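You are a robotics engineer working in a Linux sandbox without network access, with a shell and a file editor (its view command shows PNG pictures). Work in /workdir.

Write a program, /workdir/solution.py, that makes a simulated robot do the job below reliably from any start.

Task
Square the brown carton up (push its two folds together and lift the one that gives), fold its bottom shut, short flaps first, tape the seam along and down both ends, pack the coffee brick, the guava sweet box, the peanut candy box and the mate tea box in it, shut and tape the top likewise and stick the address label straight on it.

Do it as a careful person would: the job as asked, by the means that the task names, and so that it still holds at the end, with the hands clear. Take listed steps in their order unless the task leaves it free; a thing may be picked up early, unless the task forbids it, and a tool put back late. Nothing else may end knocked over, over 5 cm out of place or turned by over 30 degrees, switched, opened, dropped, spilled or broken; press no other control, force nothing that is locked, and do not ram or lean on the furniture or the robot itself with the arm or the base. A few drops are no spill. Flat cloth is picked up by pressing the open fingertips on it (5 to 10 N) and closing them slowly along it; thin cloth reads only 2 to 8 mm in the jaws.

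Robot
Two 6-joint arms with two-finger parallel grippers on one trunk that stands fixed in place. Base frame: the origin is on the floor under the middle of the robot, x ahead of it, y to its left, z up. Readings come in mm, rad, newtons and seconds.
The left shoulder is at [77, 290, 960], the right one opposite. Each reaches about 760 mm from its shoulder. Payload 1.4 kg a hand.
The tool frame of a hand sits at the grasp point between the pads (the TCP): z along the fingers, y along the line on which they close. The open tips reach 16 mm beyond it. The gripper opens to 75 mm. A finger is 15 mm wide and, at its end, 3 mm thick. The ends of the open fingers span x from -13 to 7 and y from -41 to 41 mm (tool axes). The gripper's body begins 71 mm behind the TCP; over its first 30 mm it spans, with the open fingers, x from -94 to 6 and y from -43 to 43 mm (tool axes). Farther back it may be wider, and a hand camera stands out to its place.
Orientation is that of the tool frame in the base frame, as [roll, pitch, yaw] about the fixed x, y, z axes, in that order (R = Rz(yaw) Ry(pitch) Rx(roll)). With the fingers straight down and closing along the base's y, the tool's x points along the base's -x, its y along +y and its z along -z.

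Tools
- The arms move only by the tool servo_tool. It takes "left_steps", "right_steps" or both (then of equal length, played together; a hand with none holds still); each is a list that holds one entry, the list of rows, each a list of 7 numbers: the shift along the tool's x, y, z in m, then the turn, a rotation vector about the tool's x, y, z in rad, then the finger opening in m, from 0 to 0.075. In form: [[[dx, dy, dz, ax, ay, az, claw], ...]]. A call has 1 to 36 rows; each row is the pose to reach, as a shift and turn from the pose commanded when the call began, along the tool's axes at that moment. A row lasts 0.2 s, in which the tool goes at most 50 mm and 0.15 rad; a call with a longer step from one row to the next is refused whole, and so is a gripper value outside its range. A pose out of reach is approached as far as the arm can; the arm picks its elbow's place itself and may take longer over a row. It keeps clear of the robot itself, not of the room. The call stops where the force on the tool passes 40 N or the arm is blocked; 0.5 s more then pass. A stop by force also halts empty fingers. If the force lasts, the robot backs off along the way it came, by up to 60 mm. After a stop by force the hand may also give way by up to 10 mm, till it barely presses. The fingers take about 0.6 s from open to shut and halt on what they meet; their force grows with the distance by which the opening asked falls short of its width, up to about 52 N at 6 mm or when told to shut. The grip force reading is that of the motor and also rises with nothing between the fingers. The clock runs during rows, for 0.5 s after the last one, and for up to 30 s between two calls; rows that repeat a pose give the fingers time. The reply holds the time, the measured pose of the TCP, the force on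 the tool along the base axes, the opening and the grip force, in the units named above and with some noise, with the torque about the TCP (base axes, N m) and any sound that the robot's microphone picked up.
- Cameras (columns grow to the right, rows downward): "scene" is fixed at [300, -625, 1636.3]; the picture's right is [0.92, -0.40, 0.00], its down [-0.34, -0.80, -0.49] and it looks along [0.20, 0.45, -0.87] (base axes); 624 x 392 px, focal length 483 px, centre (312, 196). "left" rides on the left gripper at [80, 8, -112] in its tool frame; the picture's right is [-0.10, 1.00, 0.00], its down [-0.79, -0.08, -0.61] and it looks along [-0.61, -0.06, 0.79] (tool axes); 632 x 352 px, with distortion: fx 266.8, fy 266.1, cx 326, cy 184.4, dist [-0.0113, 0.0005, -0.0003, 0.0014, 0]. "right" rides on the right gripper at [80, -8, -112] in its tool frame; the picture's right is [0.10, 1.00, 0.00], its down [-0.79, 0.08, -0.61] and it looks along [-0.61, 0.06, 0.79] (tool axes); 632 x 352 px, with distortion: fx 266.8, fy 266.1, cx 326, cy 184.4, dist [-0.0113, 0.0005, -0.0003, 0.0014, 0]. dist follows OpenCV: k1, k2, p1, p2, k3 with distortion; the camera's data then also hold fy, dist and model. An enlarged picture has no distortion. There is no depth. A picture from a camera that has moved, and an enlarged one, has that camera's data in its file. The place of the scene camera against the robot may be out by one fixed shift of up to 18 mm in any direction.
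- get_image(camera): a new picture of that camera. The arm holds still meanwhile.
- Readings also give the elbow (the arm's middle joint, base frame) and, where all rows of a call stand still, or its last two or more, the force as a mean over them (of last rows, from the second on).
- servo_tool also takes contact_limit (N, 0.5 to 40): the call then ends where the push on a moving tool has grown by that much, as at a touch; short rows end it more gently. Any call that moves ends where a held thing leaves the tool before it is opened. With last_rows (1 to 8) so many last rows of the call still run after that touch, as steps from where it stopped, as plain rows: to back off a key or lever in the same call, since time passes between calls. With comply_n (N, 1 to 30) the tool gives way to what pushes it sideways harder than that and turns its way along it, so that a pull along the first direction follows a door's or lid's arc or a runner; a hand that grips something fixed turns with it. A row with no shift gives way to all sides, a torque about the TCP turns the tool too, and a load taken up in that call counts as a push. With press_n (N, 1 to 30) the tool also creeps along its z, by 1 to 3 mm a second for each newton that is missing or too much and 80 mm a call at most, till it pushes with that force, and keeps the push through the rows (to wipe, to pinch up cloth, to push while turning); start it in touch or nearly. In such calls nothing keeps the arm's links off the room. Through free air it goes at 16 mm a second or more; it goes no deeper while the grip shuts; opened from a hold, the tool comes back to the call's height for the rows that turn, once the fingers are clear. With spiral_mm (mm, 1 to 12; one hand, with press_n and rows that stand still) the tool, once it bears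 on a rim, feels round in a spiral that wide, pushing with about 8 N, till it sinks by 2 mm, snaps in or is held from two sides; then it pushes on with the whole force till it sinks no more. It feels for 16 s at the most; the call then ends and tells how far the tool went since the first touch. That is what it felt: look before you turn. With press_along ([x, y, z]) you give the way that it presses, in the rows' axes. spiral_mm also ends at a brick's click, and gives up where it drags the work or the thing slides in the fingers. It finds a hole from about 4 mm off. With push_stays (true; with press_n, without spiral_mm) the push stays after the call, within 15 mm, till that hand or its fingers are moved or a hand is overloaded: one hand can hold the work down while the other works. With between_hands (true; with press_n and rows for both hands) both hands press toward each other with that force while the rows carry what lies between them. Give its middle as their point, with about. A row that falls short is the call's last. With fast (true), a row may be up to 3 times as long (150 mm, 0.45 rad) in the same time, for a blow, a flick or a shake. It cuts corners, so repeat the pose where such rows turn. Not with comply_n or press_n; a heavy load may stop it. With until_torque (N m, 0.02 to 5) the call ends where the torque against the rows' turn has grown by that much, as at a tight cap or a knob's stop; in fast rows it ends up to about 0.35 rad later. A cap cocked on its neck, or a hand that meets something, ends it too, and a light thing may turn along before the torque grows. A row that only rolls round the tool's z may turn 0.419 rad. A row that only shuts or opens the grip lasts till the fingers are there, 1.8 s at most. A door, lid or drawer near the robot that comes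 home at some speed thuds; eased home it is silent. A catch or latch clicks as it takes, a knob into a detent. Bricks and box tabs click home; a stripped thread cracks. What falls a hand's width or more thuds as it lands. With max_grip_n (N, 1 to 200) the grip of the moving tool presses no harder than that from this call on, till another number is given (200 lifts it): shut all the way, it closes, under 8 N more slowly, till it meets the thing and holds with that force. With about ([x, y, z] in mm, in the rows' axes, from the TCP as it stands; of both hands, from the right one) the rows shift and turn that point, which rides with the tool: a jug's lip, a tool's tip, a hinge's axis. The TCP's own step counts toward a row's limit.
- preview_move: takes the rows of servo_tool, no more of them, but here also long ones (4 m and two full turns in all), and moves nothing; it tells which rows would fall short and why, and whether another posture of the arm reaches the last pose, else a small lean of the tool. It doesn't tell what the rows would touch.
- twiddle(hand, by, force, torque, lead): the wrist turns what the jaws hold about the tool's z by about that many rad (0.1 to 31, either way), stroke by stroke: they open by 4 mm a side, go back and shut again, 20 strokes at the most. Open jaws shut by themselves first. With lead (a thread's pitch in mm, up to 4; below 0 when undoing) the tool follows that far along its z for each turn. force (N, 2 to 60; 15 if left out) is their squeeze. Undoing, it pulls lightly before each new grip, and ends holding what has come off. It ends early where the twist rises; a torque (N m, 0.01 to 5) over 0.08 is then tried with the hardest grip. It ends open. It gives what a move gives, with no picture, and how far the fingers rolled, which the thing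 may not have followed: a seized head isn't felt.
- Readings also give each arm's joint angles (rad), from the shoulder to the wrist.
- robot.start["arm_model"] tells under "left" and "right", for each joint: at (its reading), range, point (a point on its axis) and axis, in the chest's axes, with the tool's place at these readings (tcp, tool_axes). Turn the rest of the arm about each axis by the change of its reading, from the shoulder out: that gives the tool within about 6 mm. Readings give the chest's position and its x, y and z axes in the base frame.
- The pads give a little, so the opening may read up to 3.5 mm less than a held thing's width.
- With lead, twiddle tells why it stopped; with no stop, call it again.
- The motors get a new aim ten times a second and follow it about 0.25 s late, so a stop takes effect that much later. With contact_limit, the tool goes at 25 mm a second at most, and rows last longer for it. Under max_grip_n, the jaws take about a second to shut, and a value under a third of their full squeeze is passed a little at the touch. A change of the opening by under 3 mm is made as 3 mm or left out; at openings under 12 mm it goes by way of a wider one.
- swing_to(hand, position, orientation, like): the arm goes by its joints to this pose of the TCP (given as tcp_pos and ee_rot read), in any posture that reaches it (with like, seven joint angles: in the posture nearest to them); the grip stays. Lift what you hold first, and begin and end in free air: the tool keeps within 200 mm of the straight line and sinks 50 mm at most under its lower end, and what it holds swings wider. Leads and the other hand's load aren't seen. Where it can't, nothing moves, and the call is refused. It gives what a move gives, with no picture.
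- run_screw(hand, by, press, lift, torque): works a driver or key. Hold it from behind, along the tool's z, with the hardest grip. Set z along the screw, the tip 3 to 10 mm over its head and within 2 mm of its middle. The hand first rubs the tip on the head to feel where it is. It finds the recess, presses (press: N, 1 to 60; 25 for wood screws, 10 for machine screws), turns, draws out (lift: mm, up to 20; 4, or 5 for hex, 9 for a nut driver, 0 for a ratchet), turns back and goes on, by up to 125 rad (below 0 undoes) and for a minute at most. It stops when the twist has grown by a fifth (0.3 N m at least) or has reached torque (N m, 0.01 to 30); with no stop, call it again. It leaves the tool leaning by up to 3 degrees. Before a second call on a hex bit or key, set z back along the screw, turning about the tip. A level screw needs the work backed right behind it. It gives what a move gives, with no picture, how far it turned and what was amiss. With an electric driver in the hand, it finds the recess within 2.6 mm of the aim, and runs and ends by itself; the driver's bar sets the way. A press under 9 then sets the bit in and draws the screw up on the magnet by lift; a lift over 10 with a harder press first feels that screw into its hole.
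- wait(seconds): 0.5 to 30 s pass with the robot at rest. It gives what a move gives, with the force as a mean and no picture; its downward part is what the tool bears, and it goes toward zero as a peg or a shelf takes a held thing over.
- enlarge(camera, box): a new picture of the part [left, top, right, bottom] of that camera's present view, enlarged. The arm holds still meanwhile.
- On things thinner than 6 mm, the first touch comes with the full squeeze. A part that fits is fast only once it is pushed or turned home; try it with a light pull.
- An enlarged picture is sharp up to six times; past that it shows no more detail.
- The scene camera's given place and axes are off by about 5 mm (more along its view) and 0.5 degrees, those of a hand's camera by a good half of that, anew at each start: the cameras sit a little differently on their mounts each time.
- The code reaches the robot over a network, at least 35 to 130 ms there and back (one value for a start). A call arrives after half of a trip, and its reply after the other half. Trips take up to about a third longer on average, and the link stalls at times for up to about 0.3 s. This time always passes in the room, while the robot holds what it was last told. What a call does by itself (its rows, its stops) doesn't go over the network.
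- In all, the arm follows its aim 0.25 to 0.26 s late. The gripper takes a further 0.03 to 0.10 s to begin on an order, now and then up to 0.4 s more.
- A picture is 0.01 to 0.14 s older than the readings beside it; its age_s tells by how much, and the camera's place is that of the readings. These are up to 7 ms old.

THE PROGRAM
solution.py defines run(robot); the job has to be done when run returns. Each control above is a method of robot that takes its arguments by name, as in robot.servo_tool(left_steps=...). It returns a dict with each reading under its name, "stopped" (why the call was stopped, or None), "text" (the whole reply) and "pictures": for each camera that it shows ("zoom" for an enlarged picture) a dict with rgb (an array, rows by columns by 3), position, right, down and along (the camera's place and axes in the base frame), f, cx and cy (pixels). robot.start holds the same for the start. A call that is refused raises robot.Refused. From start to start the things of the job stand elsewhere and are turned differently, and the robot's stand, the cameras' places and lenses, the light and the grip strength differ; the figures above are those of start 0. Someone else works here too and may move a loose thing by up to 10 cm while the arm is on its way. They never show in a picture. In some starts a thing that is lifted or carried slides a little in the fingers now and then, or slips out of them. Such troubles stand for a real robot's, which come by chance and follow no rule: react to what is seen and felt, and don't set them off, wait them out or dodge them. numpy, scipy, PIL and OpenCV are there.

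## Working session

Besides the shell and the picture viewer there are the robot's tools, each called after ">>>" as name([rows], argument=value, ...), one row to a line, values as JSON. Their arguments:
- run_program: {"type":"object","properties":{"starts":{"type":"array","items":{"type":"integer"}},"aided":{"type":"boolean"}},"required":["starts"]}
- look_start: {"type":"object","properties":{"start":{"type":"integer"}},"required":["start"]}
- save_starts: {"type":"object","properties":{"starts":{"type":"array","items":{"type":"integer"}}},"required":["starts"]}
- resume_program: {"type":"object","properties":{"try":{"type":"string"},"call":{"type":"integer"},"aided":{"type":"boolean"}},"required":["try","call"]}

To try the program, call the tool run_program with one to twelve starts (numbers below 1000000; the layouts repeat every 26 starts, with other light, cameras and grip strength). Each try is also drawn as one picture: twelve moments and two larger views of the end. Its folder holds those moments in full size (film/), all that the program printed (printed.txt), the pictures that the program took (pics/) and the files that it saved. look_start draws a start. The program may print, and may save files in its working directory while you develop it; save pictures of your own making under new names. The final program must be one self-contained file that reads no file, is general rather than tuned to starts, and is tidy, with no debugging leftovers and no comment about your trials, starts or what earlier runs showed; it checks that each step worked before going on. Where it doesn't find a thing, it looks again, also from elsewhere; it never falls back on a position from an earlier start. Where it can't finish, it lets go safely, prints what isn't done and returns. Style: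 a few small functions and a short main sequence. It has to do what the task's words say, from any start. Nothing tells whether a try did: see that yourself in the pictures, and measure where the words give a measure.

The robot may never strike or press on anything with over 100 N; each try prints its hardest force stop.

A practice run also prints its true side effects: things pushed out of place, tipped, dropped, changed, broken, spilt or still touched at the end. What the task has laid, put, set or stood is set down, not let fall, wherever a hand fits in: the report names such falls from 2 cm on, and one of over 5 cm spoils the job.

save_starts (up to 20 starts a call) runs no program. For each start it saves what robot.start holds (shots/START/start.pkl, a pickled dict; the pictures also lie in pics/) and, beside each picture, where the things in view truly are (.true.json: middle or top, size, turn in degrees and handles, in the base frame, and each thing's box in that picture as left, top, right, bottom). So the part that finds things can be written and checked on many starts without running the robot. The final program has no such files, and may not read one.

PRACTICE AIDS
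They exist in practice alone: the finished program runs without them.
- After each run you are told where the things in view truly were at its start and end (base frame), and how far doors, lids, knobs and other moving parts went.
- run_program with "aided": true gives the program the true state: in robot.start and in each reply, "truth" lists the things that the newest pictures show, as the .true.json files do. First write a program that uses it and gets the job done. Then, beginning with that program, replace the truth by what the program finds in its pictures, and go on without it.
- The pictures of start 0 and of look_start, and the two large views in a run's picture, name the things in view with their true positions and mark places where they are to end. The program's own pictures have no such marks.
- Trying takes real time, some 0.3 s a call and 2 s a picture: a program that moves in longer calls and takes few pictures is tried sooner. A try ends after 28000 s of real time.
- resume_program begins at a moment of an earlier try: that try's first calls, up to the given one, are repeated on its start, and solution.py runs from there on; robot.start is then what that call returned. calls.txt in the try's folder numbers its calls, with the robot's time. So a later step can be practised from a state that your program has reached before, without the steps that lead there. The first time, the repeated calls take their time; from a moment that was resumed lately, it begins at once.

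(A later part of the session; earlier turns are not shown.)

```bash
cd /workdir && cat src/a_geometry.py src/b_arm.py src/c_view.py src/d_rig.py
```

```text
from contextlib import suppress
from copy import copy, deepcopy
from functools import lru_cache
from itertools import product

import cv2
import numpy as np
from scipy.linalg import block_diag
from scipy.sparse import coo_matrix
from scipy.sparse.csgraph import connected_components
from scipy.spatial import cKDTree
from scipy.spatial.transform import Rotation

# ---------------------------------------------------------------- geometry (mm, degrees; joints in rad)

X, Y, Z = np.eye(3)
DOWN = np.diag([-1.0, 1, -1])
TIP = np.array([0.0, 0, 16])
STAY = np.eye(4)[None]
TABLE = 740.0


class Trouble(Exception):
    """A step that could not be done."""


def vec(*values):
    return np.array(values, float)


def norm(v):
    return np.linalg.norm(v, axis=-1)


def unit(v):
    return np.asarray(v, float) / np.maximum(norm(v), 1e-12)[..., None]


def spun(vector):
    return cv2.Rodrigues(np.array(vector, float))[0]


def rot(axis, degrees):
    return spun(unit(axis) * np.radians(degrees))


def rotvec(turn):
    return Rotation.from_matrix(turn[:3, :3]).as_rotvec()


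def pose(place=(0, 0, 0), turn=None):
    frame = np.eye(4)
    frame[:3, 3] = place
    if turn is not None:
        frame[:3, :3] = turn[:3, :3]
    return frame


def flat(x, y, z, yaw):
    return pose((x, y, z), rot(Z, yaw))


def inv(frame):
    return pose(-frame[:3, :3].T @ frame[:3, 3], frame[:3, :3].T)


def at(frame, points):
    return np.asarray(points, float) @ frame[:3, :3].T + frame[:3, 3]


def heading(v):
    return np.degrees(np.arctan2(v[1], v[0]))


def wrap(degrees, period=360):
    return (degrees + period / 2) % period - period / 2


def axes(z, x):
    """The turn whose z axis is z and whose x axis lies nearest to x."""
    y = unit(np.cross(z, x))
    return np.column_stack([np.cross(y, unit(z)), y, unit(z)])


def blend(a, b, share):
    return pose(a[:3, 3] + share * (b[:3, 3] - a[:3, 3]), a[:3, :3] @ spun(share * rotvec(inv(a) @ b)))


def apart(a, b):
    """The distance and the angle between two frames."""
    return norm(a[:3, 3] - b[:3, 3]), np.degrees(norm(rotvec(inv(a) @ b)))


def aim(toward, tilt=0.0, roll=0.0):
    """Fingers down, then tilted so that they point toward a heading, and rolled about themselves."""
    return rot(Z, toward) @ rot(Y, -tilt) @ DOWN @ rot(Z, roll)


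def tip_at(place, turn, tip=TIP):
    return pose(np.asarray(place, float) - turn[:3, :3] @ tip, turn)


def prism(outline, zs):
    """A convex solid, as two rings of corners."""
    return np.array([[(x, y, z) for x, y in outline] for z in zs], float)


def block(xs, ys, zs):
    return prism([(xs[0], ys[0]), (xs[1], ys[0]), (xs[1], ys[1]), (xs[0], ys[1])], zs)


def drum(x, y, radius, zs):
    return prism([(x + radius * np.cos(a), y + radius * np.sin(a)) for a in np.arange(20) * np.pi / 10], zs)


def skin(solids, step=10):
    """Points all over the faces of solids."""
    points = []
    for low, high in solids:
        faces = [(low[i - 1], low[i], high[i - 1], high[i]) for i in range(len(low))]
        faces += [(ring[i], ring[i + 1], ring[-1 - i], ring[-2 - i]) for ring in (low, high) for i in range(len(low) // 2 - 1)]
        for a, b, c, d in faces:
            count = int(max(norm(b - a), norm(d - c)) / step) + 2
            rows = int(max(norm(c - a), norm(d - b)) / step) + 2
            points.append(np.linspace(np.linspace(a, b, count), np.linspace(c, d, count), rows).reshape(-1, 3))
    return np.vstack(points)
# ---------------------------------------------------------------- the arms

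SIDE = {"left": 1.0, "right": -1.0}
LOWEST = vec(-2.57, -1.52, 0.36, -1.52, 0.05, -2.04)
HIGHEST = vec(3.0, 2.04, 3.04, 1.52, 3.09, 2.04)
WRIST = vec(-44, 0, -166.3)
STIFFNESS = vec(330, 300, 300, 15.5, 14, 9.5)  # N m per rad
FRICTION = np.radians([0.05, 0.25, 0.25, 0.9, 0.9, 0.9])  # how far each joint stays behind its aim
GIVE = np.radians([0.06, 0.06, 0.02, 0.45, 0.65, 0.5])  # per N m, beyond what the motors read


def shoulder(hand):
    return vec(60, 300 * SIDE[hand], 960)


def links(hand, joints):
    """The frames of the six joints and of the tool."""
    s, q = SIDE[hand], np.degrees(joints)
    frames = [pose(shoulder(hand), rot(Z, -s * q[0]))]
    for place, turn in (((20, 0, 0), rot(Y, q[1])), ((0, 0, 264), rot(Y, q[2] - 90)),
                        ((245, 0, 60), rot(Y, q[3] - 90)), ((0, 0, -74), rot(X, s * (q[4] - 90))),
                        ((0, 0, 0), rot(Z, s * q[5])), (WRIST, DOWN)):
        frames.append(frames[-1] @ pose(place, turn))
    return frames


def fk(hand, joints):
    return links(hand, joints)[-1]


def ik(hand, tool):
    """The joint angles for a tool pose, elbow up; a pose that is too far gives a stretched arm."""
    s, wrist = SIDE[hand], at(tool, WRIST) - shoulder(hand)
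    turn = rot(Z, -heading(wrist)) @ tool[:3, :3] @ DOWN
    pitch = np.arctan2(turn[0, 2], turn[2, 2])
    out, up = norm(wrist[:2]) - 20 + 74 * np.sin(pitch), wrist[2] + 74 * np.cos(pitch)
    upper, fore = 264, np.hypot(245, 60)
    bend = np.arccos(np.clip((out ** 2 + up ** 2 - upper ** 2 - fore ** 2) / (2 * upper * fore), -1, 1))
    lift = np.arctan2(out, up) - np.arctan2(fore * np.sin(bend), upper + fore * np.cos(bend))
    elbow = bend + np.arctan2(60, 245)
    return vec(-s * np.radians(heading(wrist)), lift, elbow, pitch - lift - elbow + np.pi,
               np.pi / 2 - s * np.arcsin(np.clip(turn[1, 2], -1, 1)), s * np.arctan2(turn[1, 0], turn[1, 1]))


def jacobian(hand, joints, point):
    """How far a point that rides with the tool shifts with each joint."""
    s, frames = SIDE[hand], links(hand, joints)
    return np.column_stack([np.cross(frame[:3, :3] @ axis, point - frame[:3, 3])
                            for frame, axis in zip(frames, (-s * Z, Y, Y, Y, s * X, s * Z))])


def sag(hand, joints):
    """How far the hand's weight bends the joints unseen."""
    return -0.009 * GIVE * jacobian(hand, joints, at(fk(hand, joints), (-30, 0, -100)))[2]


def loaded(hand, tool, force, point=TIP):
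    """The pose to ask for so that the soft arm, with its tool held at a pose, pushes with this force."""
    joints = ik(hand, tool)
    return fk(hand, joints + jacobian(hand, joints, at(tool, point)).T @ force / 1000 / STIFFNESS)


def arm_solids(hand, jaw):
    """The arm's solids, each with the number of the link that carries it."""
    side = 8 * SIDE[hand]
    fingers = [np.vstack([block((back, 6), sorted((k * jaw / 2, k * (jaw / 2 + thick))), (z,))
                          for z, back, thick in ((-58, -72, 21), (16, -5, 3.5))]) for k in (-1, 1)]
    tool = fingers + [block((-94, 6), (-44, 44), (-101, -66)), drum(-44, 0, 36, (-200, -101)),
                      block((6, 92), (side - 14, side + 14), (-128, -102))]
    return [(6, solid) for solid in tool] + [
        (3, block((-38, 38), (-38, 38), (-74, 35))), (3, at(pose((0, 0, -74), rot(Y, 90)), drum(0, 0, 30, (30, 90)))),
        (2, block((-40, 250), (-34, 34), (21, 89))), (1, block((-55, 55), (-55, 55), (0, 300)))]


@lru_cache(maxsize=None)
def arm_skin(hand, jaw):
    return [(link, skin([solid], 10 if link > 2 else 20)) for link, solid in arm_solids(hand, jaw)]


def arm_at(hand, tool, parts):
    frames = links(hand, ik(hand, tool))
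    return [at(frames[link], part) for link, part in parts]
# ---------------------------------------------------------------- pictures

class View:
    """A picture without distortion, with its camera's pose and a mask of what the robot doesn't hide."""

    def __init__(self, picture, camera):
        self.camera = camera
        self.lens = np.array([[picture["f"], 0, picture["cx"] - 0.5],
                              [0, picture.get("fy", picture["f"]), picture["cy"] - 0.5], [0, 0, 1]])
        self.rgb = np.ascontiguousarray(picture["rgb"])
        self.free = np.ones(self.rgb.shape[:2], np.uint8)
        if "dist" in picture:
            self.rgb, self.free = (cv2.undistort(image, self.lens, np.array(picture["dist"], float))
                                   for image in (self.rgb, self.free))
        self.frame = pose(picture["position"], axes(picture["along"], picture["right"]))

    def pixels(self, points):
        seen = at(inv(self.frame), points) @ self.lens.T
        return seen[..., :2] / np.maximum(seen[..., 2:], 1e-3)

    def rays(self, pixels):
        """The directions of pixels, in the camera's axes."""
        return unit(np.insert(np.reshape(pixels, (-1, 2)), 2, 1.0, axis=1) @ np.linalg.inv(self.lens).T)

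    def hide(self, parts, margin=3):
        for part in (np.vstack(part) for part in parts):
            points = np.concatenate([part + share * (part[:, None] - part) for share in (0, 0.2, 0.5)]).reshape(-1, 3)
            points = points[at(inv(self.frame), points)[:, 2] > 35]
            if len(points):
                cv2.fillConvexPoly(self.free, cv2.convexHull(self.pixels(points).astype(np.int32)), 0)
        self.free = cv2.erode(self.free, np.ones((2 * margin + 1,) * 2, np.uint8))
# ---------------------------------------------------------------- moving

class Rig:
    """Moves the arms and takes pictures. Its poses are true ones: the joints' errors are taken out."""

    def __init__(self, robot):
        self.robot, self.now, self.heard = robot, robot.start, []
        self.zero, self.lead, self.trim = ({hand: np.zeros(6) for hand in SIDE} for _ in range(3))
        self.base = {hand: np.zeros(3) for hand in SIDE}
        self.mount = {camera: np.eye(4) for camera in (*SIDE, "scene")}
        self.table_tone = {camera: np.zeros(3) for camera in self.mount}
        self.jaw = {hand: self.width(hand) for hand in SIDE}
        self.weight = {hand: (0, TIP) for hand in SIDE}  # of what the hand carries, and where in its frame
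        self.sent, self.aimed, self.goal, self.adrift = {}, {}, {}, set()
        for hand in SIDE:
            self.forget(hand)
        self.bracket = {hand: inv(self.sent[hand]) @ View(robot.start["pictures"][hand], hand).frame for hand in SIDE}

    def call(self, name, **args):
        reply = getattr(self.robot, name)(**args)
        if "time_s" in reply:
            self.now = reply
            self.heard += reply.get("heard", "").replace(",", " ").split()
        return reply

    def motors(self, hand):
        turn = Rotation.from_euler("xyz", self.now[hand + "_ee_rot"]).as_matrix()
        return ik(hand, pose(self.now[hand + "_tcp_pos"], turn))

    def tool_at(self, hand, motors):
        return pose(self.base[hand]) @ fk(hand, motors + self.zero[hand] + sag(hand, motors))

    def motors_for(self, hand, tool):
        motors = ik(hand, pose(-self.base[hand]) @ tool) - self.zero[hand]
        return motors - sag(hand, motors)

    def read(self, hand):
        return self.tool_at(hand, self.motors(hand))

    def force(self, hand):
        return np.array(self.now.get(hand + "_mean force", self.now[hand + "_wrist_force"]), float)

    def width(self, hand):
        return self.now[hand + "_grip_width"]

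    def forget(self, hand):
        """Takes the arm's present place for its aim, as the robot does after a stop."""
        self.aimed[hand], self.goal[hand] = self.motors(hand), self.read(hand)
        self.sent[hand] = fk(hand, self.aimed[hand])
        self.lead[hand], self.trim[hand] = np.zeros(6), np.zeros(6)
        self.adrift.add(hand)

    def anchor(self, hand):
        """Sends the last pose as an absolute one, so that the rows, which are relative, start from a known one."""
        tool = self.sent[hand]
        with suppress(self.robot.Refused):
            if self.call("swing_to", hand=hand, position=list(tool[:3, 3]), like=list(self.now[hand + "_joint angles"]),
                         orientation=list(Rotation.from_matrix(tool[:3, :3]).as_euler("xyz")))["stopped"]:
                self.forget(hand)
            else:
                self.adrift.discard(hand)

    def room(self, hand, tool):
        """How many degrees the joint nearest to its end has left at this pose."""
        joints = self.motors_for(hand, tool)
        return np.degrees(min((joints - LOWEST).min(), (HIGHEST - joints).min()))

    def leant(self, hand, tool, room=8.0, most=68):
        """The pose, leant away from the shoulder about its fingertips as little as it takes to reach it."""
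        tip = at(tool, TIP)
        tools = (tip_at(tip, rot(np.cross(tip - shoulder(hand), Z), lean) @ tool[:3, :3]) for lean in range(0, most + 1, 2))
        return best(tools, lambda other: self.room(hand, other), room)

    def drive(self, hand, tool):
        """The pose to send for a true one; each joint is led by its friction in the way that it goes."""
        weight, middle = self.weight[hand]
        joints = np.clip(self.motors_for(hand, loaded(hand, tool, weight * Z, middle)) + self.trim[hand], LOWEST, HIGHEST)
        self.lead[hand] = np.clip(self.lead[hand] + 3 * (joints - self.aimed[hand]), -FRICTION, FRICTION)
        self.aimed[hand] = joints
        return fk(hand, np.clip(joints + self.lead[hand], LOWEST, HIGHEST))

    def play(self, ways, jaws=None, hold=0, **options):
        """Sends a row for each pose in the hands' ways. Tells whether all of them were done."""
        jaws = {hand: float(np.clip((jaws or {}).get(hand, self.jaw[hand]), 0, 75)) for hand in ways}
        rows = [{hand: self.sent[hand] for hand in ways}]
        for tools in zip(*ways.values()):
            last, row = rows[-1], {hand: self.drive(hand, tool) for hand, tool in zip(ways, tools)}
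            count = int(max(max(apart(last[hand], row[hand]) / vec(48, 8.3)) for hand in ways)) + 1
            rows += [{hand: blend(last[hand], row[hand], (i + 1) / count) for hand in ways} for i in range(count)]
        rows += rows[-1:] * hold
        self.jaw.update(jaws)
        for first in range(1, len(rows), 36):
            part, steps = rows[first:first + 36], {}
            for hand in ways:
                shifts = [inv(self.sent[hand]) @ row[hand] for row in part]
                steps[hand + "_steps"] = [[[*(t[:3, 3] / 1000), *rotvec(t), jaws[hand] / 1000] for t in shifts]]
            reply = self.call("servo_tool", **steps, **options)
            self.sent.update(part[-1])
            if reply["stopped"] or "out of reach" in reply["text"]:
                for hand in ways:
                    self.forget(hand)
                return False
        self.goal.update({hand: way[-1] for hand, way in ways.items()})
        return True

    def move(self, ways, speed=150.0, spin=40.0, **options):
        """Straight moves through each hand's waypoints, both hands in step."""
        ways = {hand: [self.goal[hand], *np.reshape(way, (-1, 4, 4))] for hand, way in ways.items()}
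        rows = {hand: [] for hand in ways}
        for k in range(1, min(len(way) for way in ways.values())):
            seconds = max(max(apart(way[k - 1], way[k]) / vec(speed, spin)) for way in ways.values())
            count = int(seconds / 0.2 + 0.9) or 1
            for hand, way in ways.items():
                rows[hand] += [blend(way[k - 1], way[k], (i + 1) / count) for i in range(count)]
        return self.play(rows, **options)

    def go(self, hand, way, jaw=None, **options):
        return self.move({hand: way}, jaws=None if jaw is None else {hand: jaw}, **options)

    def shift(self, hand, by, **options):
        return self.go(hand, pose(by) @ self.goal[hand], **options)

    def grip(self, hand, jaw, **options):
        """Shuts or opens the fingers; gives the opening that they come to."""
        self.go(hand, self.goal[hand], jaw, hold=1, **options)
        return self.width(hand)

    def joint_way(self, hand, start, end):
        """The poses, a row apart, that follow a start on the straight way of the joints."""
        ends = self.motors_for(hand, start), self.motors_for(hand, end)
        way = [fk(hand, motors) for motors in np.linspace(*ends, 9)]
        count = int(8 * max(max(apart(a, b) / vec(44, 7.5)) for a, b in zip(way, way[1:]))) + 2
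        return [self.tool_at(hand, motors) for motors in np.linspace(*ends, count)[1:-1]] + [end]

    def swing(self, hand, tool, jaw=None, **options):
        self.trim[hand] = np.zeros(6)
        return self.play({hand: self.joint_way(hand, self.goal[hand], tool)}, None if jaw is None else {hand: jaw}, **options)

    def settle(self, hand, point=TIP):
        """In free air, takes out what a point of the tool is still off its goal."""
        for _ in range(2):
            if norm(at(self.read(hand), point) - at(self.goal[hand], point)) > 3.5:
                lacking = 0.8 * (self.motors_for(hand, self.goal[hand]) - self.motors(hand))
                self.trim[hand] += lacking
                self.aimed[hand] += 0.7 * lacking
                self.play({hand: [self.goal[hand]]}, hold=1)

    def photo(self, camera, box=None):
        reply = self.call("enlarge", camera=camera, box=box) if box else self.call("get_image", camera=camera)
        view = View(next(iter(reply["pictures"].values())), camera)
        view.told, view.table_tone = view.frame, self.table_tone[camera]
        if camera in SIDE:
            view.joints = ik(camera, view.told @ inv(self.bracket[camera]))
        view.frame = self.camera_pose(view)
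        view.hide([part for hand in SIDE for part in arm_at(hand, self.read(hand), arm_solids(hand, self.width(hand)))])
        return view

    def camera_pose(self, view):
        if view.camera not in SIDE:
            return view.told @ self.mount["scene"]
        return self.tool_at(view.camera, view.joints) @ self.bracket[view.camera] @ self.mount[view.camera]
```

```bash
cd /workdir && cat src/e_calibrate.py src/i_handle.py src/j_square.py
```

```text
# ---------------------------------------------------------------- calibration

# Where the left hand takes its pictures (x, y, z, heading, tilt, roll); the right one mirrors it.
SURVEY = [(310, 380, 930, -10, 0, 0), (310, 380, 900, -25, 60, 0), (470, 380, 900, -25, 60, 45),
          (310, 380, 1110, 0, 40, 90), (390, 180, 900, 25, 60, 45), (390, 80, 900, -25, 60, 45),
          (310, 80, 1110, 0, 40, 90), (350, 60, 960, 0, 5, 0), (310, -20, 1110, 0, 40, -45),
          (470, -120, 1110, -25, 60, -90), (390, -20, 1040, -25, 20, -90), (310, 280, 970, -75, 60, -90),
          (390, 380, 970, -75, 20, -90), (310, 280, 900, -75, 60, 0)]
# The usual errors of an arm's joint zeros, of its camera's place and turn, and of its TCP in the middle of its range.
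ARM_SPREAD = vec(0.5, 0.6, 0.5, 3.5, 1.5, 5, 3, 3, 4, 0.3, 0.3, 0.3, 2.5, 3.5, 1.5)
SCENE_SPREAD = vec(8, 8, 10, 0.6, 0.6, 0.6)
VIEW_SPREAD = vec(0.6, 0.6, 0.6, 0.15, 0.15, 0.15)


def parked(hand):
    return tip_at((200, 490 * SIDE[hand], 930), aim(50 * SIDE[hand]))


def survey(rig, aside=0):
    """Pictures of the table from many postures of both hands, and from the scene camera."""
    for hand in SIDE:
        rig.anchor(hand)
        rig.swing(hand, parked(hand))
    views = [rig.photo("scene")]
    height, width = views[0].free.shape
    views += [rig.photo("scene", [x, y, x + width // 2, y + height // 2])
              for x in (0, width // 2) for y in (0, height // 2)]
    for hand, s in SIDE.items():
        for x, y, z, toward, tilt, roll in SURVEY:
            rig.swing(hand, pose((x, s * (y + aside), z), aim(s * toward, tilt, s * roll)), hold=3)
            views.append(rig.photo(hand))
        rig.swing(hand, parked(hand))
    return views


def features(view):
    sift = cv2.SIFT_create(1500, contrastThreshold=0.02, enable_precise_upscale=True)
    spots, looks = sift.detectAndCompute(cv2.cvtColor(view.rgb, cv2.COLOR_RGB2GRAY), view.free)
    if looks is None:
        return np.zeros((0, 3)), np.zeros((0, 128), np.float32)
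    return view.rays([spot.pt for spot in spots]), np.sqrt(looks / looks.sum(1, keepdims=True))


def matches(first, second, frames, slack):
    """Pairs of features that look alike, and whose rays miss each other by less than slack (rad)."""
    (rays, looks), (other_rays, other_looks) = first, second
    base = frames[1][:3, 3] - frames[0][:3, 3]
    if min(len(rays), len(other_rays)) < 12 or norm(base) < 20 or frames[0][:3, 2] @ frames[1][:3, 2] < 0.2:
        return np.zeros((2, 0), int)
    miss = np.abs(unit(np.cross(base, rays @ frames[0][:3, :3].T)) @ frames[1][:3, :3] @ other_rays.T)
    alike = np.where(miss < 5 * slack, looks @ other_looks.T, 0)
    mine, theirs = np.arange(len(rays)), alike.argmax(1)
    next_best, best = 2 - 2 * np.partition(alike, -2, axis=1)[:, -2:].T
    good = (best < np.minimum(0.64 * next_best, 0.3)) & (alike.argmax(0)[theirs] == mine) & (miss[mine, theirs] < slack)
    pairs = np.array([mine[good], theirs[good]])
    if slack < 0.05:
        return pairs
    if pairs.shape[1] >= 12:
        a, b = rays[pairs[0]], other_rays[pairs[1]]
        agree = cv2.findEssentialMat(a[:, :2] / a[:, 2:], b[:, :2] / b[:, 2:], np.eye(3), cv2.USAC_MAGSAC, 0.999, 0.004)[1]
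        if agree is not None and agree.sum() >= 12:
            return pairs[:, agree.ravel() > 0]
    return pairs[:, :0]


def sightings(found, frames, slack):
    """For each sighting of a point that three pictures or more show: the picture, the point and the ray."""
    counts = [len(rays) for rays, _ in found]
    first = np.cumsum([0] + counts)
    pairs = np.hstack([matches(found[a], found[b], frames[[a, b]], slack) + first[[a, b], None]
                       for a in range(len(found)) for b in range(a)])
    point = connected_components(coo_matrix((np.ones(pairs.shape[1]), pairs), (first[-1], first[-1])), False)[1]
    picture = np.repeat(np.arange(len(found)), counts)
    pictures = np.bincount(np.unique([point, picture], axis=1)[0])
    good = ((pictures >= 3) & (pictures >= 0.9 * np.bincount(point)))[point]
    return picture[good], np.unique(point[good], return_inverse=True)[1], np.vstack([rays for rays, _ in found])[good]


def summed(index, values, count):
    total = np.zeros((count, *values.shape[1:]))
    np.add.at(total, index, values)
    return total


def bundle(frames, seen, scale):
    """The normal equations for small shifts and turns of all cameras, with the points eliminated; and the points."""
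    picture, point, rays = seen
    count, points = len(frames), point.max() + 1
    eyes, rays = frames[picture, :3, 3], np.einsum("nij,nj->ni", frames[picture, :3, :3], rays)
    across = np.eye(3) - rays[:, :, None] * rays[:, None]
    trust, far = np.ones(len(rays)), np.full(len(rays), 500.0)
    for _ in range(5):
        pull = (across + 1e-7 * np.eye(3)) * (trust / far ** 2)[:, None, None]
        places = np.linalg.solve(summed(point, pull, points), summed(point, pull @ (eyes + far[:, None] * rays)[..., None], points))
        way = places[point, :, 0] - eyes
        far, error = np.maximum(norm(way), 50), unit(way) - rays
        trust = 1 / (1 + (norm(error) / scale) ** 2) / 0.002 ** 2
    way = unit(way)
    by_point = (np.eye(3) - way[:, :, None] * way[:, None]) / far[:, None, None]
    by_camera = np.concatenate([-by_point, np.radians(np.cross(np.eye(3), way[:, None]))], axis=2)
    on_point, on_camera = (part.transpose(0, 2, 1) * trust[:, None, None] for part in (by_point, by_camera))
    cover = np.linalg.inv(summed(point, on_point @ by_point, points) + 1e-9 * np.eye(3))
    mixed = summed(point * count + picture, on_camera @ by_point, points * count).reshape(points, 6 * count, 3)
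    taken = (mixed @ cover).transpose(1, 0, 2).reshape(6 * count, -1)
    matrix = block_diag(*summed(picture, on_camera @ by_camera, count)) - taken @ mixed.transpose(0, 2, 1).reshape(-1, 6 * count)
    gradient = summed(picture, on_camera @ error[..., None], count).ravel()
    gradient -= taken @ summed(point, on_point @ error[..., None], points).ravel()
    sure = (np.bincount(point, norm(error) > 0.004) == 0) & (np.trace(cover, axis1=1, axis2=2) < 50)
    return matrix, gradient, places[sure, :, 0]


def calibrate(rig, views):
    """Finds the joints' zero errors and the cameras' true places from the points that the pictures share; gives these."""
    def frames_for(values):
        for hand, part in zip(SIDE, values[:30].reshape(2, 15)):
            rig.zero[hand], rig.mount[hand] = np.radians(part[:6]), pose(part[6:9], spun(np.radians(part[9:12])))
            middle = pose((400, 200 * SIDE[hand], 850), DOWN)
            rig.base[hand] += middle[:3, 3] + part[12:] - rig.tool_at(hand, ik(hand, middle))[:3, 3]
        rig.mount["scene"] = pose(values[30:33], spun(np.radians(values[33:36])))
        frames = np.array([rig.camera_pose(view) for view in views])
        frames[:, :3, 3] += values[36:].reshape(-1, 6)[:, :3]
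        frames[:, :3, :3] = Rotation.from_rotvec(values[36:].reshape(-1, 6)[:, 3:], degrees=True).as_matrix() @ frames[:, :3, :3]
        return frames

    spread = np.concatenate([ARM_SPREAD, ARM_SPREAD, SCENE_SPREAD,
                             *(VIEW_SPREAD * (1 if view.camera in SIDE else 0.01) for view in views)])
    values, found = np.zeros(len(spread)), [features(view) for view in views]
    for slack, scales in ((0.2, (0.1, 0.05, 0.03, 0.02, 0.01, 0.005, 0.003)), (0.006, (0.005, 0.003, 0.002, 0.002, 0.002))):
        frames = frames_for(values)
        seen = sightings(found, frames, slack)
        if len(seen[0]) < 200:
            raise Trouble("the pictures have too little in common to calibrate the arms")
        nudged = [frames_for(values + 0.1 * step) for step in np.eye(len(values))[:36]]
        slopes = [np.concatenate([(*(b - a)[:3, 3], *np.degrees(rotvec(b @ inv(a)))) for a, b in zip(frames, other)])
                  for other in nudged]
        slopes = np.hstack([np.transpose(slopes) / 0.1, np.eye(6 * len(views))])
        for scale in scales:
            matrix, gradient, points = bundle(frames_for(values), seen, scale)
            values -= np.linalg.solve(slopes.T @ matrix @ slopes + np.diag(spread ** -2), slopes.T @ gradient + values / spread ** 2)
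    for view, frame in zip(views, frames_for(values)):
        view.frame = frame
    for hand in SIDE:
        rig.goal[hand] = rig.tool_at(hand, rig.aimed[hand])
    return points
# ---------------------------------------------------------------- taking and putting

ASKEW = 10  # degrees by which a grip may lean and still hold
HANDLE = vec(-50, -17, 27)  # where the gun is gripped: ahead to move it, reversed to tape with it
AHEAD, REVERSED = [pose(HANDLE, aim(0, tilt)) for tilt in (16, 26, 36)], pose(HANDLE, aim(180, -15))


def persist(job, thing, done, act, tries=4):
    """Acts, and looks at what came of it, till the thing is as it should be."""
    for _ in range(tries):
        if done():
            return
        try:
            act()
        except Missed as miss:
            recover(job, miss, thing)
        job.look(thing)
    if not done():
        raise Trouble(f"the {thing.name} didn't come right in {tries} tries")


def recover(job, miss, but=None):
    print(f"Once more, as {miss}.")
    withdraw(job)
    if miss.thing not in (None, but):
        job.look(miss.thing)


def withdraw(job):
    """Opens the hands and draws them back."""
    for hand in (hand for hand in SIDE if not near_to(job.goal[hand], parked(hand), 20, 10)):
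        job.let_go(hand)
        job.go(hand, job.read(hand), min(job.width(hand) + 16, 75), hold=3)
        job.go(hand, job.raised(hand, job.goal[hand] @ pose(-35 * Z), 45), speed=80)


def take(job, hand, thing, grip, jaw, width, squeeze=200, way_in=55 * Z):
    """Takes a loose thing by a grip that is given in its frame."""
    first = thing.frame
    for _ in range(3):
        seen = thing.frame
        job.travel(hand, job.leant(hand, pose(way_in) @ seen @ grip, 3), jaw)
        if not job.glance(thing, [hand]) or not near_to(first, thing.frame, 30, 12):
            raise Missed(f"the {thing.name} is no longer where it was", thing)
        if near_to(seen, thing.frame, 12, 8):
            break
    tool = job.leant(hand, thing.frame @ grip, 4, ASKEW)
    job.go(hand, job.leant(hand, pose(0.7 * way_in) @ tool, 3), speed=60)
    job.settle(hand)
    if not job.go(hand, tool, contact_limit=12) or not -5 < job.grip(hand, 0, max_grip_n=squeeze) - width < 9:
        raise Missed(f"the fingers didn't get hold of the {thing.name}", thing)
    off = inv(job.read(hand)) @ thing.frame @ grip
    thing.frame = job.read(hand) @ pose(off[:3, 3] * (1, 0, 1), spun(rotvec(off) * Y)) @ inv(grip)
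    job.hold(hand, thing)


def put_down(job, hand, frame, jaw, above=30):
    tool = job.carrying(hand, frame)
    job.travel(hand, pose(above * Z) @ tool)
    job.settle(hand)
    job.go(hand, pose(4 * Z) @ tool, speed=60)
    job.let_go(hand)
    job.go(hand, tool, speed=20)
    job.grip(hand, jaw)
    job.go(hand, job.raised(hand, tool, 60))


def near_to(frame, other, distance, angle):
    return all(np.less(apart(frame, other), (distance, angle)))


def move_gun(job, place):
    def act():
        grip = best(AHEAD, lambda grip: min(job.room("right", pose(30 * Z) @ frame @ grip) for frame in (job.gun.frame, place)), 6)
        take(job, "right", job.gun, grip, 60, 21)
        job.shift("right", 30 * Z, speed=80)
        put_down(job, "right", place, 60)

    persist(job, job.gun, lambda: near_to(job.gun.frame, place, 18, 8), act, 5)
# ---------------------------------------------------------------- squaring the carton up

LOWER_TIP, UPPER_TIP = vec(0, -4.5, 16), vec(0, 8, 16)  # of the right hand, opened by 9 mm, at the fold


def ground(carton, frame=None):
    """The frame on the table under the middle of the lying carton's lowest wall, x to the right."""
    frame = carton.frame if frame is None else frame
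    return flat(*(frame @ carton.hinge("near") @ pose(-50.5 * Z))[:2, 3], TABLE, heading(frame[:3, 0]))


def at_left_fold(base, x=-103, z=0):
    return base @ tip_at((x, -28, z), aim(0, 27, -90))


def at_right_fold(base, angle, out=0, up=0):
    """The right hand with its upper fingertip on the fold that rises."""
    spot = vec(100 + out, -28, 4 + up) + rot(Y, -max(angle, 2)) @ (150 * X)
    return base @ tip_at(spot, aim(160, np.interp(angle, (15, 60), (37, 25)), 90), UPPER_TIP)


def nearest_corner(job, name):
    """The least x and y of a thing."""
    return np.min([part.min((0, 1)) for part in job.things[name].parts()], 0)[:2]


def place_to_square(job):
    """Where the flat carton lies in reach of both hands, with room for the left one beside the tray."""
    (front, edge), (x, y) = nearest_corner(job, "tray"), job.carton.frame[:2, 3]
    left_fold = min(edge - 64, nearest_corner(job, "feeder")[1] - 25, max(y + 175, -120))
    x = max(min(x, 460 if left_fold > -140 else 430, nearest_corner(job, "label")[0] - 80), front + 50, 390)
    return job.carton.placed(x, left_fold - 175, -90, 90)


def gun_aside(job, busy, grips):
    """The place nearest to the gun's own that is clear of busy points, and where it can be taken by these grips."""
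    busy, outline = cKDTree(np.vstack([job.clutter, *busy])), skin(job.gun.shape(), 15)

    def ease(place):
        room = min(max(job.room("right", pose(30 * Z) @ place @ grip) for grip in choice) for choice in grips)
        return min(room, gap(at(place, outline), busy) / 2 - 2) if room > 0 else room

    x = job.gun_home[0, 3]
    places = [flat(x + dx, y, TABLE, yaw) for dx, y, yaw in product(range(-80, 21, 20), range(-510, -720, -15), (45, 30, 60, 15, 0, -15))]
    return best([job.gun.frame] + sorted(places, key=lambda place: abs(heading(place[:3, 0]) - 45) * 5 + apart(place, job.gun_home)[0]), ease, 7)


def drag(job, place):
    """Presses the carton flat with open fingertips, and draws it toward a place; to and fro if it has to turn."""
    carton, obstacles = job.carton, job.obstacles(*SIDE, job.carton)
    seen, high = carton.frame, 2 * (carton.frame[2, 3] - TABLE)
    start = ground(carton) @ pose((75, 0, 6), rot(X, 90))
    end = blend(start, place, min(1, 60 / max(apart(start, place)[1], 1)))
    grips = [tip_at((x, 5, z), rot(X, -90) @ aim(toward)) for x, z in ((0, 0), (0, 50), (60, 50), (-60, 50)) for toward in range(0, 360, 45)]
    hand, grip = best(list(product(("right", "left"), grips)),
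                      lambda how: job.ease(how[0], [start @ how[1], end @ how[1]], obstacles, 75, 14), 14)
    job.travel(hand, job.raised(hand, start @ grip, high + 30), 75)
    if not job.glance(carton, [hand]) or apart(seen, carton.frame)[0] > 15:
        raise Missed("the carton is no longer where it was", carton)
    job.go(hand, [pose(8 * Z) @ start @ grip, loaded(hand, start @ grip, -6 * Z)], speed=50)
    grip = inv(start) @ job.read(hand)
    distance, angle = apart(start, end)
    strokes = int(max(0, angle - distance / 5) / 6 + 0.6)
    way = [start] + [pose(20 * (-1) ** k * X) @ blend(start, end, k / (strokes + 1)) for k in range(1, strokes + 1)] + [end]
    job.go(hand, [loaded(hand, frame @ grip, 3 * unit((b @ grip - a @ grip)[:3, 3]) - 5 * Z)
                  for a, b in zip(way, way[1:]) for frame in (a, b)], speed=70, spin=25)
    lag = (at(end @ grip, TIP) - at(job.read(hand), TIP)) * (1, 1, 0)
    job.go(hand, pose(lag) @ job.goal[hand], speed=40)
    job.go(hand, [job.read(hand), job.raised(hand, job.read(hand), high + 30)], speed=70)
    carton.frame = end @ inv(start) @ seen


def meet_folds(job, base, angle):
    """Brings the fingertips to the folds. A flat carton's hinge is felt from the table. Gives the shifted base."""
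    job.travel("left", at_left_fold(base, -115, 25), 0)
    job.travel("right", at_right_fold(base, angle, 20, 18), 9)
    for hand in SIDE:
        job.settle(hand)
    sink = -3 if angle < 8 else 0
    for x, out in ((-114, 16), (-94, 0)):
        job.move({"left": at_left_fold(base, x), "right": at_right_fold(base, angle, out, sink)}, speed=30)
    along, left = base[:3, 0], job.read("left")
    job.move({"left": loaded("left", left, 10 * along - 4 * Z),
              "right": loaded("right", pose(-sink * Z) @ job.read("right"), -10 * along, UPPER_TIP)}, speed=30)
    off = (at(job.read("right"), UPPER_TIP) - at(at_right_fold(base, angle), UPPER_TIP)) @ along
    return pose(off * along) @ base, left


def open_up(job):
    """Pushes the folds together and lifts the right one, then folds on past square, as the creases spring back."""
    carton = job.carton
    first = carton.angles["corner"]
    base, left = meet_folds(job, ground(carton), first)
    along = base[:3, 0]

    def push_to(angle, force):
        tool = at_right_fold(base, angle)
        return loaded("right", tool, base[:3, :3] @ force, UPPER_TIP)

    for angle in [angle for angle in (6, 10, 15, 25, 40, 55, 70, 80, 90) if angle > first]:
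        force, way = min(24, 200 / angle + 4), unit(200 * X + rot(Y, -angle) @ (150 * X))
        job.move({"left": loaded("left", left, force * along - 4 * Z),
                  "right": push_to(angle, -force * way - np.interp(angle, (40, 70), (0, 3)) * Z)}, speed=50)
        if angle > 20 and norm(at(job.read("right"), UPPER_TIP) - at(at_right_fold(base, angle), UPPER_TIP)) > 22:
            raise Missed("the fold didn't give")
    clear = min(nearest_corner(job, name)[1] for name in ("tray", "feeder")) - 95
    aside = pose(max(0, base[1, 3] + 100 - clear) * along)
    base, left = aside @ base, job.raised("left", aside @ left, 3)
    job.move({"left": loaded("left", left, 5 * along), "right": push_to(90, vec(-3, 0, -3))}, speed=40)
    job.go("right", push_to(90, vec(-2.5, 0, -13)), speed=40)
    job.go("left", [job.raised("left", pose(-12 * along) @ left, 60), job.raised("left", pose(-40 * along) @ left, 110)])
    carton.angles["corner"] = 138
    carton.frame = base @ carton.placed(75 * np.cos(np.radians(138)), 0, 0, 90, -TABLE)
    job.park("left")
    job.go("right", [push_to(angle, rot(Y, -angle) @ X * np.interp(angle, (95, 120), (-13, -6.5)) - 2.5 * X)
                     for angle in (100, 110, 120, 130, 137, 143)], speed=50, hold=2)
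    job.go("right", [push_to(angle, rot(Y, -angle) @ (-4 * X)) for angle in range(140, 95, -10)], speed=70)
    job.shift("right", 40 * Z + 30 * along, speed=60)
    carton.angles["corner"] = 85
    carton.frame = base @ carton.placed(6, 0, 0, 90, -TABLE)


def folds_in_reach(job):
    base, obstacles = ground(job.carton), job.obstacles(*SIDE, job.carton)
    return min(job.ease("left", [at_left_fold(base, -115, z) for z in (0, 25)], obstacles, 0),
               job.ease("right", [at_right_fold(base, *how) for how in ((0, 20), (45, 0), (90, 0))], obstacles, 10)) > 4


def square_up(job):
    carton, place = job.carton, place_to_square(job)
    base = ground(carton, place)

    def act():
        if near_to(ground(carton), base, 12, 5) or near_to(ground(carton), base, 25, 9) and folds_in_reach(job):
            open_up(job)
        else:
            drag(job, place)

    hand = [job.body("right", at_right_fold(base, 0, out, -3), 10) for out in (0, 18)]
    move_gun(job, gun_aside(job, hand + [skin(carton.parts(frame)) for frame in (place, carton.frame)], [AHEAD]))
    persist(job, carton, lambda: carton.angles["corner"] > 76, act, tries=10)
```

```bash
cd /workdir && cat src/k_flaps.py src/l_tape.py
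```

```text
# ---------------------------------------------------------------- standing the carton up, and folding its flaps

FOLD_YAW, TAPE_YAW = -88, -48


def station(job, yaw):
    """Where the carton stands to be worked on: in line with the tray, and clear of it and of the feeder."""
    edge = min(nearest_corner(job, name)[1] for name in ("tray", "feeder"))
    half = np.abs(rot(Z, yaw)[1]) @ (103.5, 78.5, 0)
    return np.clip(job.things["tray"].frame[0, 3] - 20, 420, 445), min(-216, edge - half - 20), yaw


def edge_grip(along, slant, turn, out=62):
    """A pinch on a flap, in its frame; with no slant the fingers point at the hinge."""
    z = rot(Y, -slant) @ -Z
    return pose((along, -BOARD / 2, out), axes(z, np.cross(turn * Y, z)))


def pinch(job, hand, way, jaw=32):
    job.travel(hand, way[0], jaw)
    job.settle(hand)
    job.go(hand, way[1:], speed=60)
    if not 1.2 < job.grip(hand, 0, max_grip_n=200) < 8:
        raise Missed("the fingers didn't get hold of a flap")


def rest_angle(most):
    """Where a flap comes to rest that has been folded so far."""
    return 0.575 * most - 6.9


def stands(carton):
    return carton.frame[2, 2] > 0.9


def stand_up(job):
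    """Lifts the lying carton by its uppermost flap, and sets it down with its open end up."""
    carton, obstacles, end = job.carton, job.obstacles(*SIDE, job.carton), vec(*station(job, FOLD_YAW))
    start, flap = vec(*carton.frame[:2, 3], carton.yaw()), carton.flap("far")
    frames = [carton.placed(*(end + pitch / 80 * (start - end)), pitch, 14) for pitch in (76, 60, 40, 20, 0)]

    def way(how):
        along, slant, dip = how
        tool = flap @ edge_grip(along, slant, -1)
        first = pose(tool[:3, 3], rot(carton.frame[:3, 0], -dip) @ tool[:3, :3])
        return [pose(flap[:3, :3] @ (20, -12, 45)) @ first, first] + [frame @ inv(carton.frame) @ tool for frame in frames]

    tools = way(best(list(product((40, 20, 60), (-60, -50, -70), (12, 18))), lambda how: job.ease("left", way(how), obstacles, 30), 8))
    job.park("right")
    pinch(job, "left", tools[:2])
    job.hold("left", carton)
    job.go("left", tools[2:], speed=100, spin=30)
    job.shift("left", -15 * Z, speed=40)
    job.let_go("left")
    job.grip("left", 25)
    job.go("left", job.raised("left", job.goal["left"], 50), speed=70)
    carton.frame = carton.placed(*end)


def crease(job, wall):
    """Folds a short flap halfway by a pinch. So creased, it keeps the walls square."""
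    carton, obstacles = job.carton, job.obstacles(*SIDE, job.carton)
    others = cKDTree(skin([part for part in carton.parts()[0:3] + carton.parts()[6:9]], 6))
    first = carton.angles[wall]

    def way(how, angles=(0, 0.5, 1)):
        return [carton.flap(wall, first + share * (52 - first)) @ edge_grip(*how[1:]) for share in angles]

    def ease(how):
        least = job.ease(how[0], way(how), obstacles, 5)
        return min(least, gap(job.body(how[0], way(how)[-1], 5), others) * 1.5) if least > 3 else least

    how = best(list(product(("right", "left"), (-25, 25, -10, 10), (15, -15, 30, -30), (1, -1))), ease, 10)
    hand, tools = how[0], way(how, np.linspace(0, 1, 6))
    job.park(other(hand))
    pinch(job, hand, [job.raised(hand, tools[0], 48), tools[0]])
    job.go(hand, tools[1:] + tools[4:1:-1], speed=60, spin=30)
    job.grip(hand, 20)
    job.go(hand, job.raised(hand, tools[2] @ pose(-15 * Z), 40), speed=80)
    carton.angles[wall] = rest_angle(52)


def other(hand):
    return "left" if hand == "right" else "right"


def fold_short_flaps(job, most):
    """Pushes both short flaps in at once, so that the light carton stays in its place."""
    carton = job.carton

    def tool(hand, angle, off=7):
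        toward = np.interp(angle, (20, 85), (10, 6) if hand == "left" else (165, 178)) + carton.yaw()
        spot = at(carton.flap(hand, angle), (0, -off, np.interp(angle, (60, 100), (52, 46))))
        return tip_at(spot, aim(toward, np.interp(angle, (20, 90, 140), (45, 40, 34))))

    first = min(carton.angles[hand] for hand in SIDE)
    for hand in ("right", "left"):
        job.travel(hand, job.raised(hand, tool(hand, first, 26), 50), 0)
    job.move({hand: tool(hand, first, 22) for hand in SIDE})
    job.move({hand: [tool(hand, angle) for angle in np.linspace(first + 5, most, 12)] for hand in SIDE}, speed=60, hold=1)
    job.move({hand: [tool(hand, angle) for angle in np.linspace(most, 70, 5)] + [job.raised(hand, tool(hand, 70), 75)] for hand in SIDE}, speed=80)
    carton.angles.update(left=rest_angle(most - 8), right=rest_angle(most - 8))


def by_its_end(carton, wall, angle, out=0):
    """The left hand's pinch on the left end of a long flap."""
    k = 1 if wall == "far" else -1
    return carton.flap(wall, angle) @ edge_grip(k * (86 + out), -k * 75, -k, 56 + out / 4)


def fold_long_flap(job, wall, then_to=None):
    """Rolls a long flap in by its end, while the right hand keeps the short ones down till it covers them."""
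    carton = job.carton
    first = carton.angles[wall]
    palm = carton.frame @ tip_at((-44, -18 if wall == "far" else 18, 49), aim(180, 45, 180), (-5, 0, 16))
    obstacles = job.obstacles(*SIDE, carton)
    most = best(range(96, 71, -3), lambda angle: job.ease("left", [by_its_end(carton, wall, angle)], obstacles, 5), 1.5)
    pinch(job, "left", [by_its_end(carton, wall, first, 45), by_its_end(carton, wall, first)], 36)
    if min(carton.angles["left"], carton.angles["right"]) < 80:
        job.travel("right", pose(95 * Z) @ palm, 0)
        job.go("right", palm, speed=60)
        job.go("left", [by_its_end(carton, wall, angle) for angle in np.linspace(first, 31, 4)], spin=30)
        job.go("right", [pose(100 * Z) @ palm, job.raised("right", pose(140 * carton.frame[:3, 0]) @ palm, 70)], speed=90)
        first = 31
    job.go("left", [by_its_end(carton, wall, angle) for angle in (*np.linspace(first, most, 7), *np.linspace(most, 42, 4))], spin=30)
    carton.angles.update({wall: 40, "left": 87, "right": 87})
    if then_to is not None:
        slide(job, wall, 42, then_to)
    job.grip("left", 25)
    job.go("left", by_its_end(carton, wall, 42, 45))


def slide(job, wall, angle, place):
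    """Slides the carton to a place by the flap that the left hand holds."""
    carton = job.carton
    grip, start = inv(carton.frame) @ by_its_end(carton, wall, angle), carton.frame
    job.go("left", [blend(start, place, share) @ grip for share in (0.25, 0.5, 0.75, 1)], speed=60, spin=25)
    carton.frame = place


def reposition(job, yaw):
    """Sees to it that the standing carton is at its station."""
    carton, place = job.carton, job.carton.placed(*station(job, yaw))

    def act():
        angle = carton.angles["near"]
        pinch(job, "left", [by_its_end(carton, "near", angle, 45), by_its_end(carton, "near", angle)], 36)
        slide(job, "near", angle, place)
        job.grip("left", 25)
        job.go("left", by_its_end(carton, "near", angle, 45))

    persist(job, carton, lambda: near_to(carton.frame, place, 18, 7), act)


def set_upright(job):
    persist(job, job.carton, lambda: stands(job.carton), lambda: stand_up(job))


def fold_flaps(job):
    """Folds the short flaps, then the long ones, which stay ajar till they are held for the tape."""
    carton, angles, empty = job.carton, job.carton.angles, job.carton.other_end < 45
    for wall in ("right", "left") if empty else ():
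        persist(job, carton, lambda: angles[wall] > 13, lambda: crease(job, wall))
    reposition(job, FOLD_YAW)
    persist(job, carton, lambda: min(angles["left"], angles["right"]) > 52, lambda: fold_short_flaps(job, 142 if empty else 130))
    reposition(job, FOLD_YAW)
    persist(job, carton, lambda: angles["far"] > 29, lambda: fold_long_flap(job, "far"))
    place = carton.placed(*station(job, TAPE_YAW))
    persist(job, carton, lambda: angles["near"] > 29, lambda: fold_long_flap(job, "near", place))
    reposition(job, TAPE_YAW)


def end_pushes(axis, pitch, push=0.0, off=0.0, share=1.0):
    """Both hands at the carton's end walls: the left turns it with open fingertips, the right is the pivot."""
    hows = {"left": (27 + pitch, 10, 0), "right": vec(60, 68, 205) + share * vec(-15, -23, -25)}
    tools = {}
    for hand, (swung, slant, roll) in hows.items():
        s = SIDE[hand]
        turn = rot(X, swung) @ rot(Y, s * slant) @ axes(s * X, -Z) @ rot(Z, roll)
        tools[hand] = loaded(hand, axis @ tip_at(-s * (103.5 + off) * X, turn), s * push * axis[:3, 0])
    return tools


def together(rows):
    return {hand: [row[hand] for row in rows] for hand in SIDE}


def tip_over(job):
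    """Lays the carton on its side, its taped end away from the robot."""
    carton, (x, y, yaw) = job.carton, station(job, FOLD_YAW + 3)

    def axis(frame):
        return flat(*at(frame, (0, -33, 1.5)), heading(frame[:3, 0]))

    def on_the_way(pitch, up):
        return axis(carton.placed(x, y, yaw, pitch, up))

    start = axis(carton.frame)
    for hand, tool in end_pushes(start, 0, off=24, share=0).items():
        job.travel(hand, tool @ pose(-10 * Z), 54 if hand == "left" else 0)
    job.move(end_pushes(start, 0, off=18, share=0))
    job.move(end_pushes(start, 0, 13, share=0), speed=30)
    job.move(together([end_pushes(blend(start, on_the_way(0, 0), share), 0, 13, share=share) for share in (0.25, 0.5, 0.75, 1)]), speed=80, spin=30)
    job.move(together([end_pushes(on_the_way(pitch, 16), pitch, 13) for pitch in range(0, -91, -10)]), speed=70, spin=30)
    job.move(together([end_pushes(on_the_way(-90, -2), -90, 13), end_pushes(on_the_way(-90, 0), -90, off=25)]), speed=40)
    job.move(end_pushes(on_the_way(-90, 60), -90, off=30))
    carton.angles.update(dict.fromkeys(WALLS, 0.0), corner=90.0)
    carton.other_end = 90.0
    carton.frame = carton.placed(x, y, yaw, 90)


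def turn_over(job):
    persist(job, job.carton, lambda: job.carton.other_end > 45, lambda: tip_over(job))
    set_upright(job)
# ---------------------------------------------------------------- taping

FLEX = 4.0  # by how much the roller is read deeper than it lies when it presses


def seam(carton):
    """The frame in the middle of the shut end; the tape is drawn along its x."""
    return carton.frame @ flat(0, 0, 54, 180)


def hold_shut(job):
    """The left hand gathers both long flaps between its open fingers, and presses them down."""
    carton = job.carton
    tool = seam(carton) @ tip_at((30, 0, 0), aim(180, 55))
    between = np.mean([at(carton.flap(wall), (0, -BOARD, FLAP)) for wall in ("near", "far")], 0) - carton.frame[:3, 3]
    job.travel("left", pose((*between[:2], 80)) @ tool, 75)
    job.settle("left")
    job.go("left", pose((*between[:2], 40)) @ tool, speed=40)
    job.go("left", pose(15 * Z) @ tool, 55, speed=30)
    job.go("left", loaded("left", pose(2 * Z) @ tool, -24 * Z), speed=30)
    carton.angles.update(near=90.0, far=90.0)


def hold_aside(job):
    """The left hand makes way for the gun, and goes on pressing beside the seam."""
    line = seam(job.carton)
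    tool = line @ tip_at((10, -56, 2), aim(138, 65, -90))
    job.go("left", pose(25 * Z + 20 * line[:3, 0]) @ job.read("left"), speed=80)
    job.go("left", pose(25 * Z) @ tool, 0)
    job.go("left", loaded("left", tool, -24 * Z), speed=40)


def gun_at(job, x, z, lean, push=(0, 0, 0), off=(0, 0, 0)):
    """The right hand's pose for the roller to lie at a place by the seam, and to push there."""
    line = seam(job.carton)
    frame = line @ pose(vec(x, 0, z) + off, rot(Y, -lean) @ axes(Y, -Z)) @ pose(-ROLLER)
    return loaded("right", job.carrying("right", frame), line[:3, :3] @ push, at(job.held["right"][1], ROLLER))


def hover(job, *places):
    job.go("right", [gun_at(job, *place) for place in places], speed=60, spin=30, hold=1)
    job.settle("right", at(job.held["right"][1], ROLLER))


def roll(job, inward, force, places):
    """Presses the tape on, place by place, and harder where no rip is heard from the roll.
    Tells for each place whether the tape took, and how far the face has given way."""
    off, took = FLEX * inward, []
    job.heard.clear()
    for x, z, lean in places:
        for more in (0, 1, 2.5):
            job.go("right", gun_at(job, x, z, lean, (force + more) * inward, off), speed=25, spin=25, hold=1)
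            error = at(inv(seam(job.carton)) @ job.gun.frame, ROLLER) - (x, 0, z)
            off = np.where(inward, np.clip(error, -15, 15), np.clip(off - 0.6 * error, -25, 25))
            if job.heard.count("rip") > sum(took):
                break
        took.append(job.heard.count("rip") > sum(took))
    return took, off @ inward - FLEX


def draw_tape(job):
    """Rolls the tape up the right end, along the seam and down the left end. Tells where it took."""
    top = [(x, 12.5, np.interp(x, (-30, 45, 90), (0, -16, -32))) for x in range(-90, 91, 20)]
    job.travel("right", gun_at(job, -165, 10, 12))
    hover(job, (-136, -47, 12))
    took, slid = roll(job, X, 4.5, [(-116, z, 12) for z in (-47, -30, -12)])
    job.carton.frame = job.carton.frame @ pose(-slid * X)
    hover(job, (-126, -8, 12), (-122, 25, 5), (-90, 25, 0))
    took += roll(job, -Z, 7, top[:4])[0]
    hold_aside(job)
    took += roll(job, -Z, 7, top[4:])[0]
    hover(job, (92, 26, -36), (134, 22, -54), (132, -12, -56))
    for heights in ((-12,), (-30, -49)):  # lifted between them, as the roller would catch under the flaps' edge
        took += roll(job, -X, 4.5, [(116, z, -56) for z in heights])[0]
        job.go("right", [gun_at(job, 130, z, -56) for z in (heights[-1], -30)], speed=50)
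    job.go("right", gun_at(job, 150, 50, -40), speed=60)
    job.go("left", job.raised("left", job.read("left") @ pose(-40 * Z), 30))
    return took


def tape(job):
    carton, gun, taped = job.carton, job.gun, np.zeros(16, bool)

    def shut():
        return min(carton.angles["near"], carton.angles["far"]) > 82

    def act():
        if max(carton.angles["near"], carton.angles["far"]) < 70:
            reposition(job, TAPE_YAW)
        move_gun(job, gun_aside(job, [skin([drum(*carton.frame[:2, 3], 250, (740, 760))])], [AHEAD, [REVERSED]]))
        hold_shut(job)
        job.look(carton, ["right"])
        if not shut():
            raise Missed("the long flaps didn't shut")
        park = gun.frame
        take(job, "right", gun, REVERSED, 60, 21)
        job.shift("right", 60 * Z, speed=100)
        taped[draw_tape(job)] = True
        job.travel("left", job.watching("left", carton), 75)
        put_down(job, "right", park, 60)

    persist(job, carton, lambda: shut() and taped.all(), act, 7)
```

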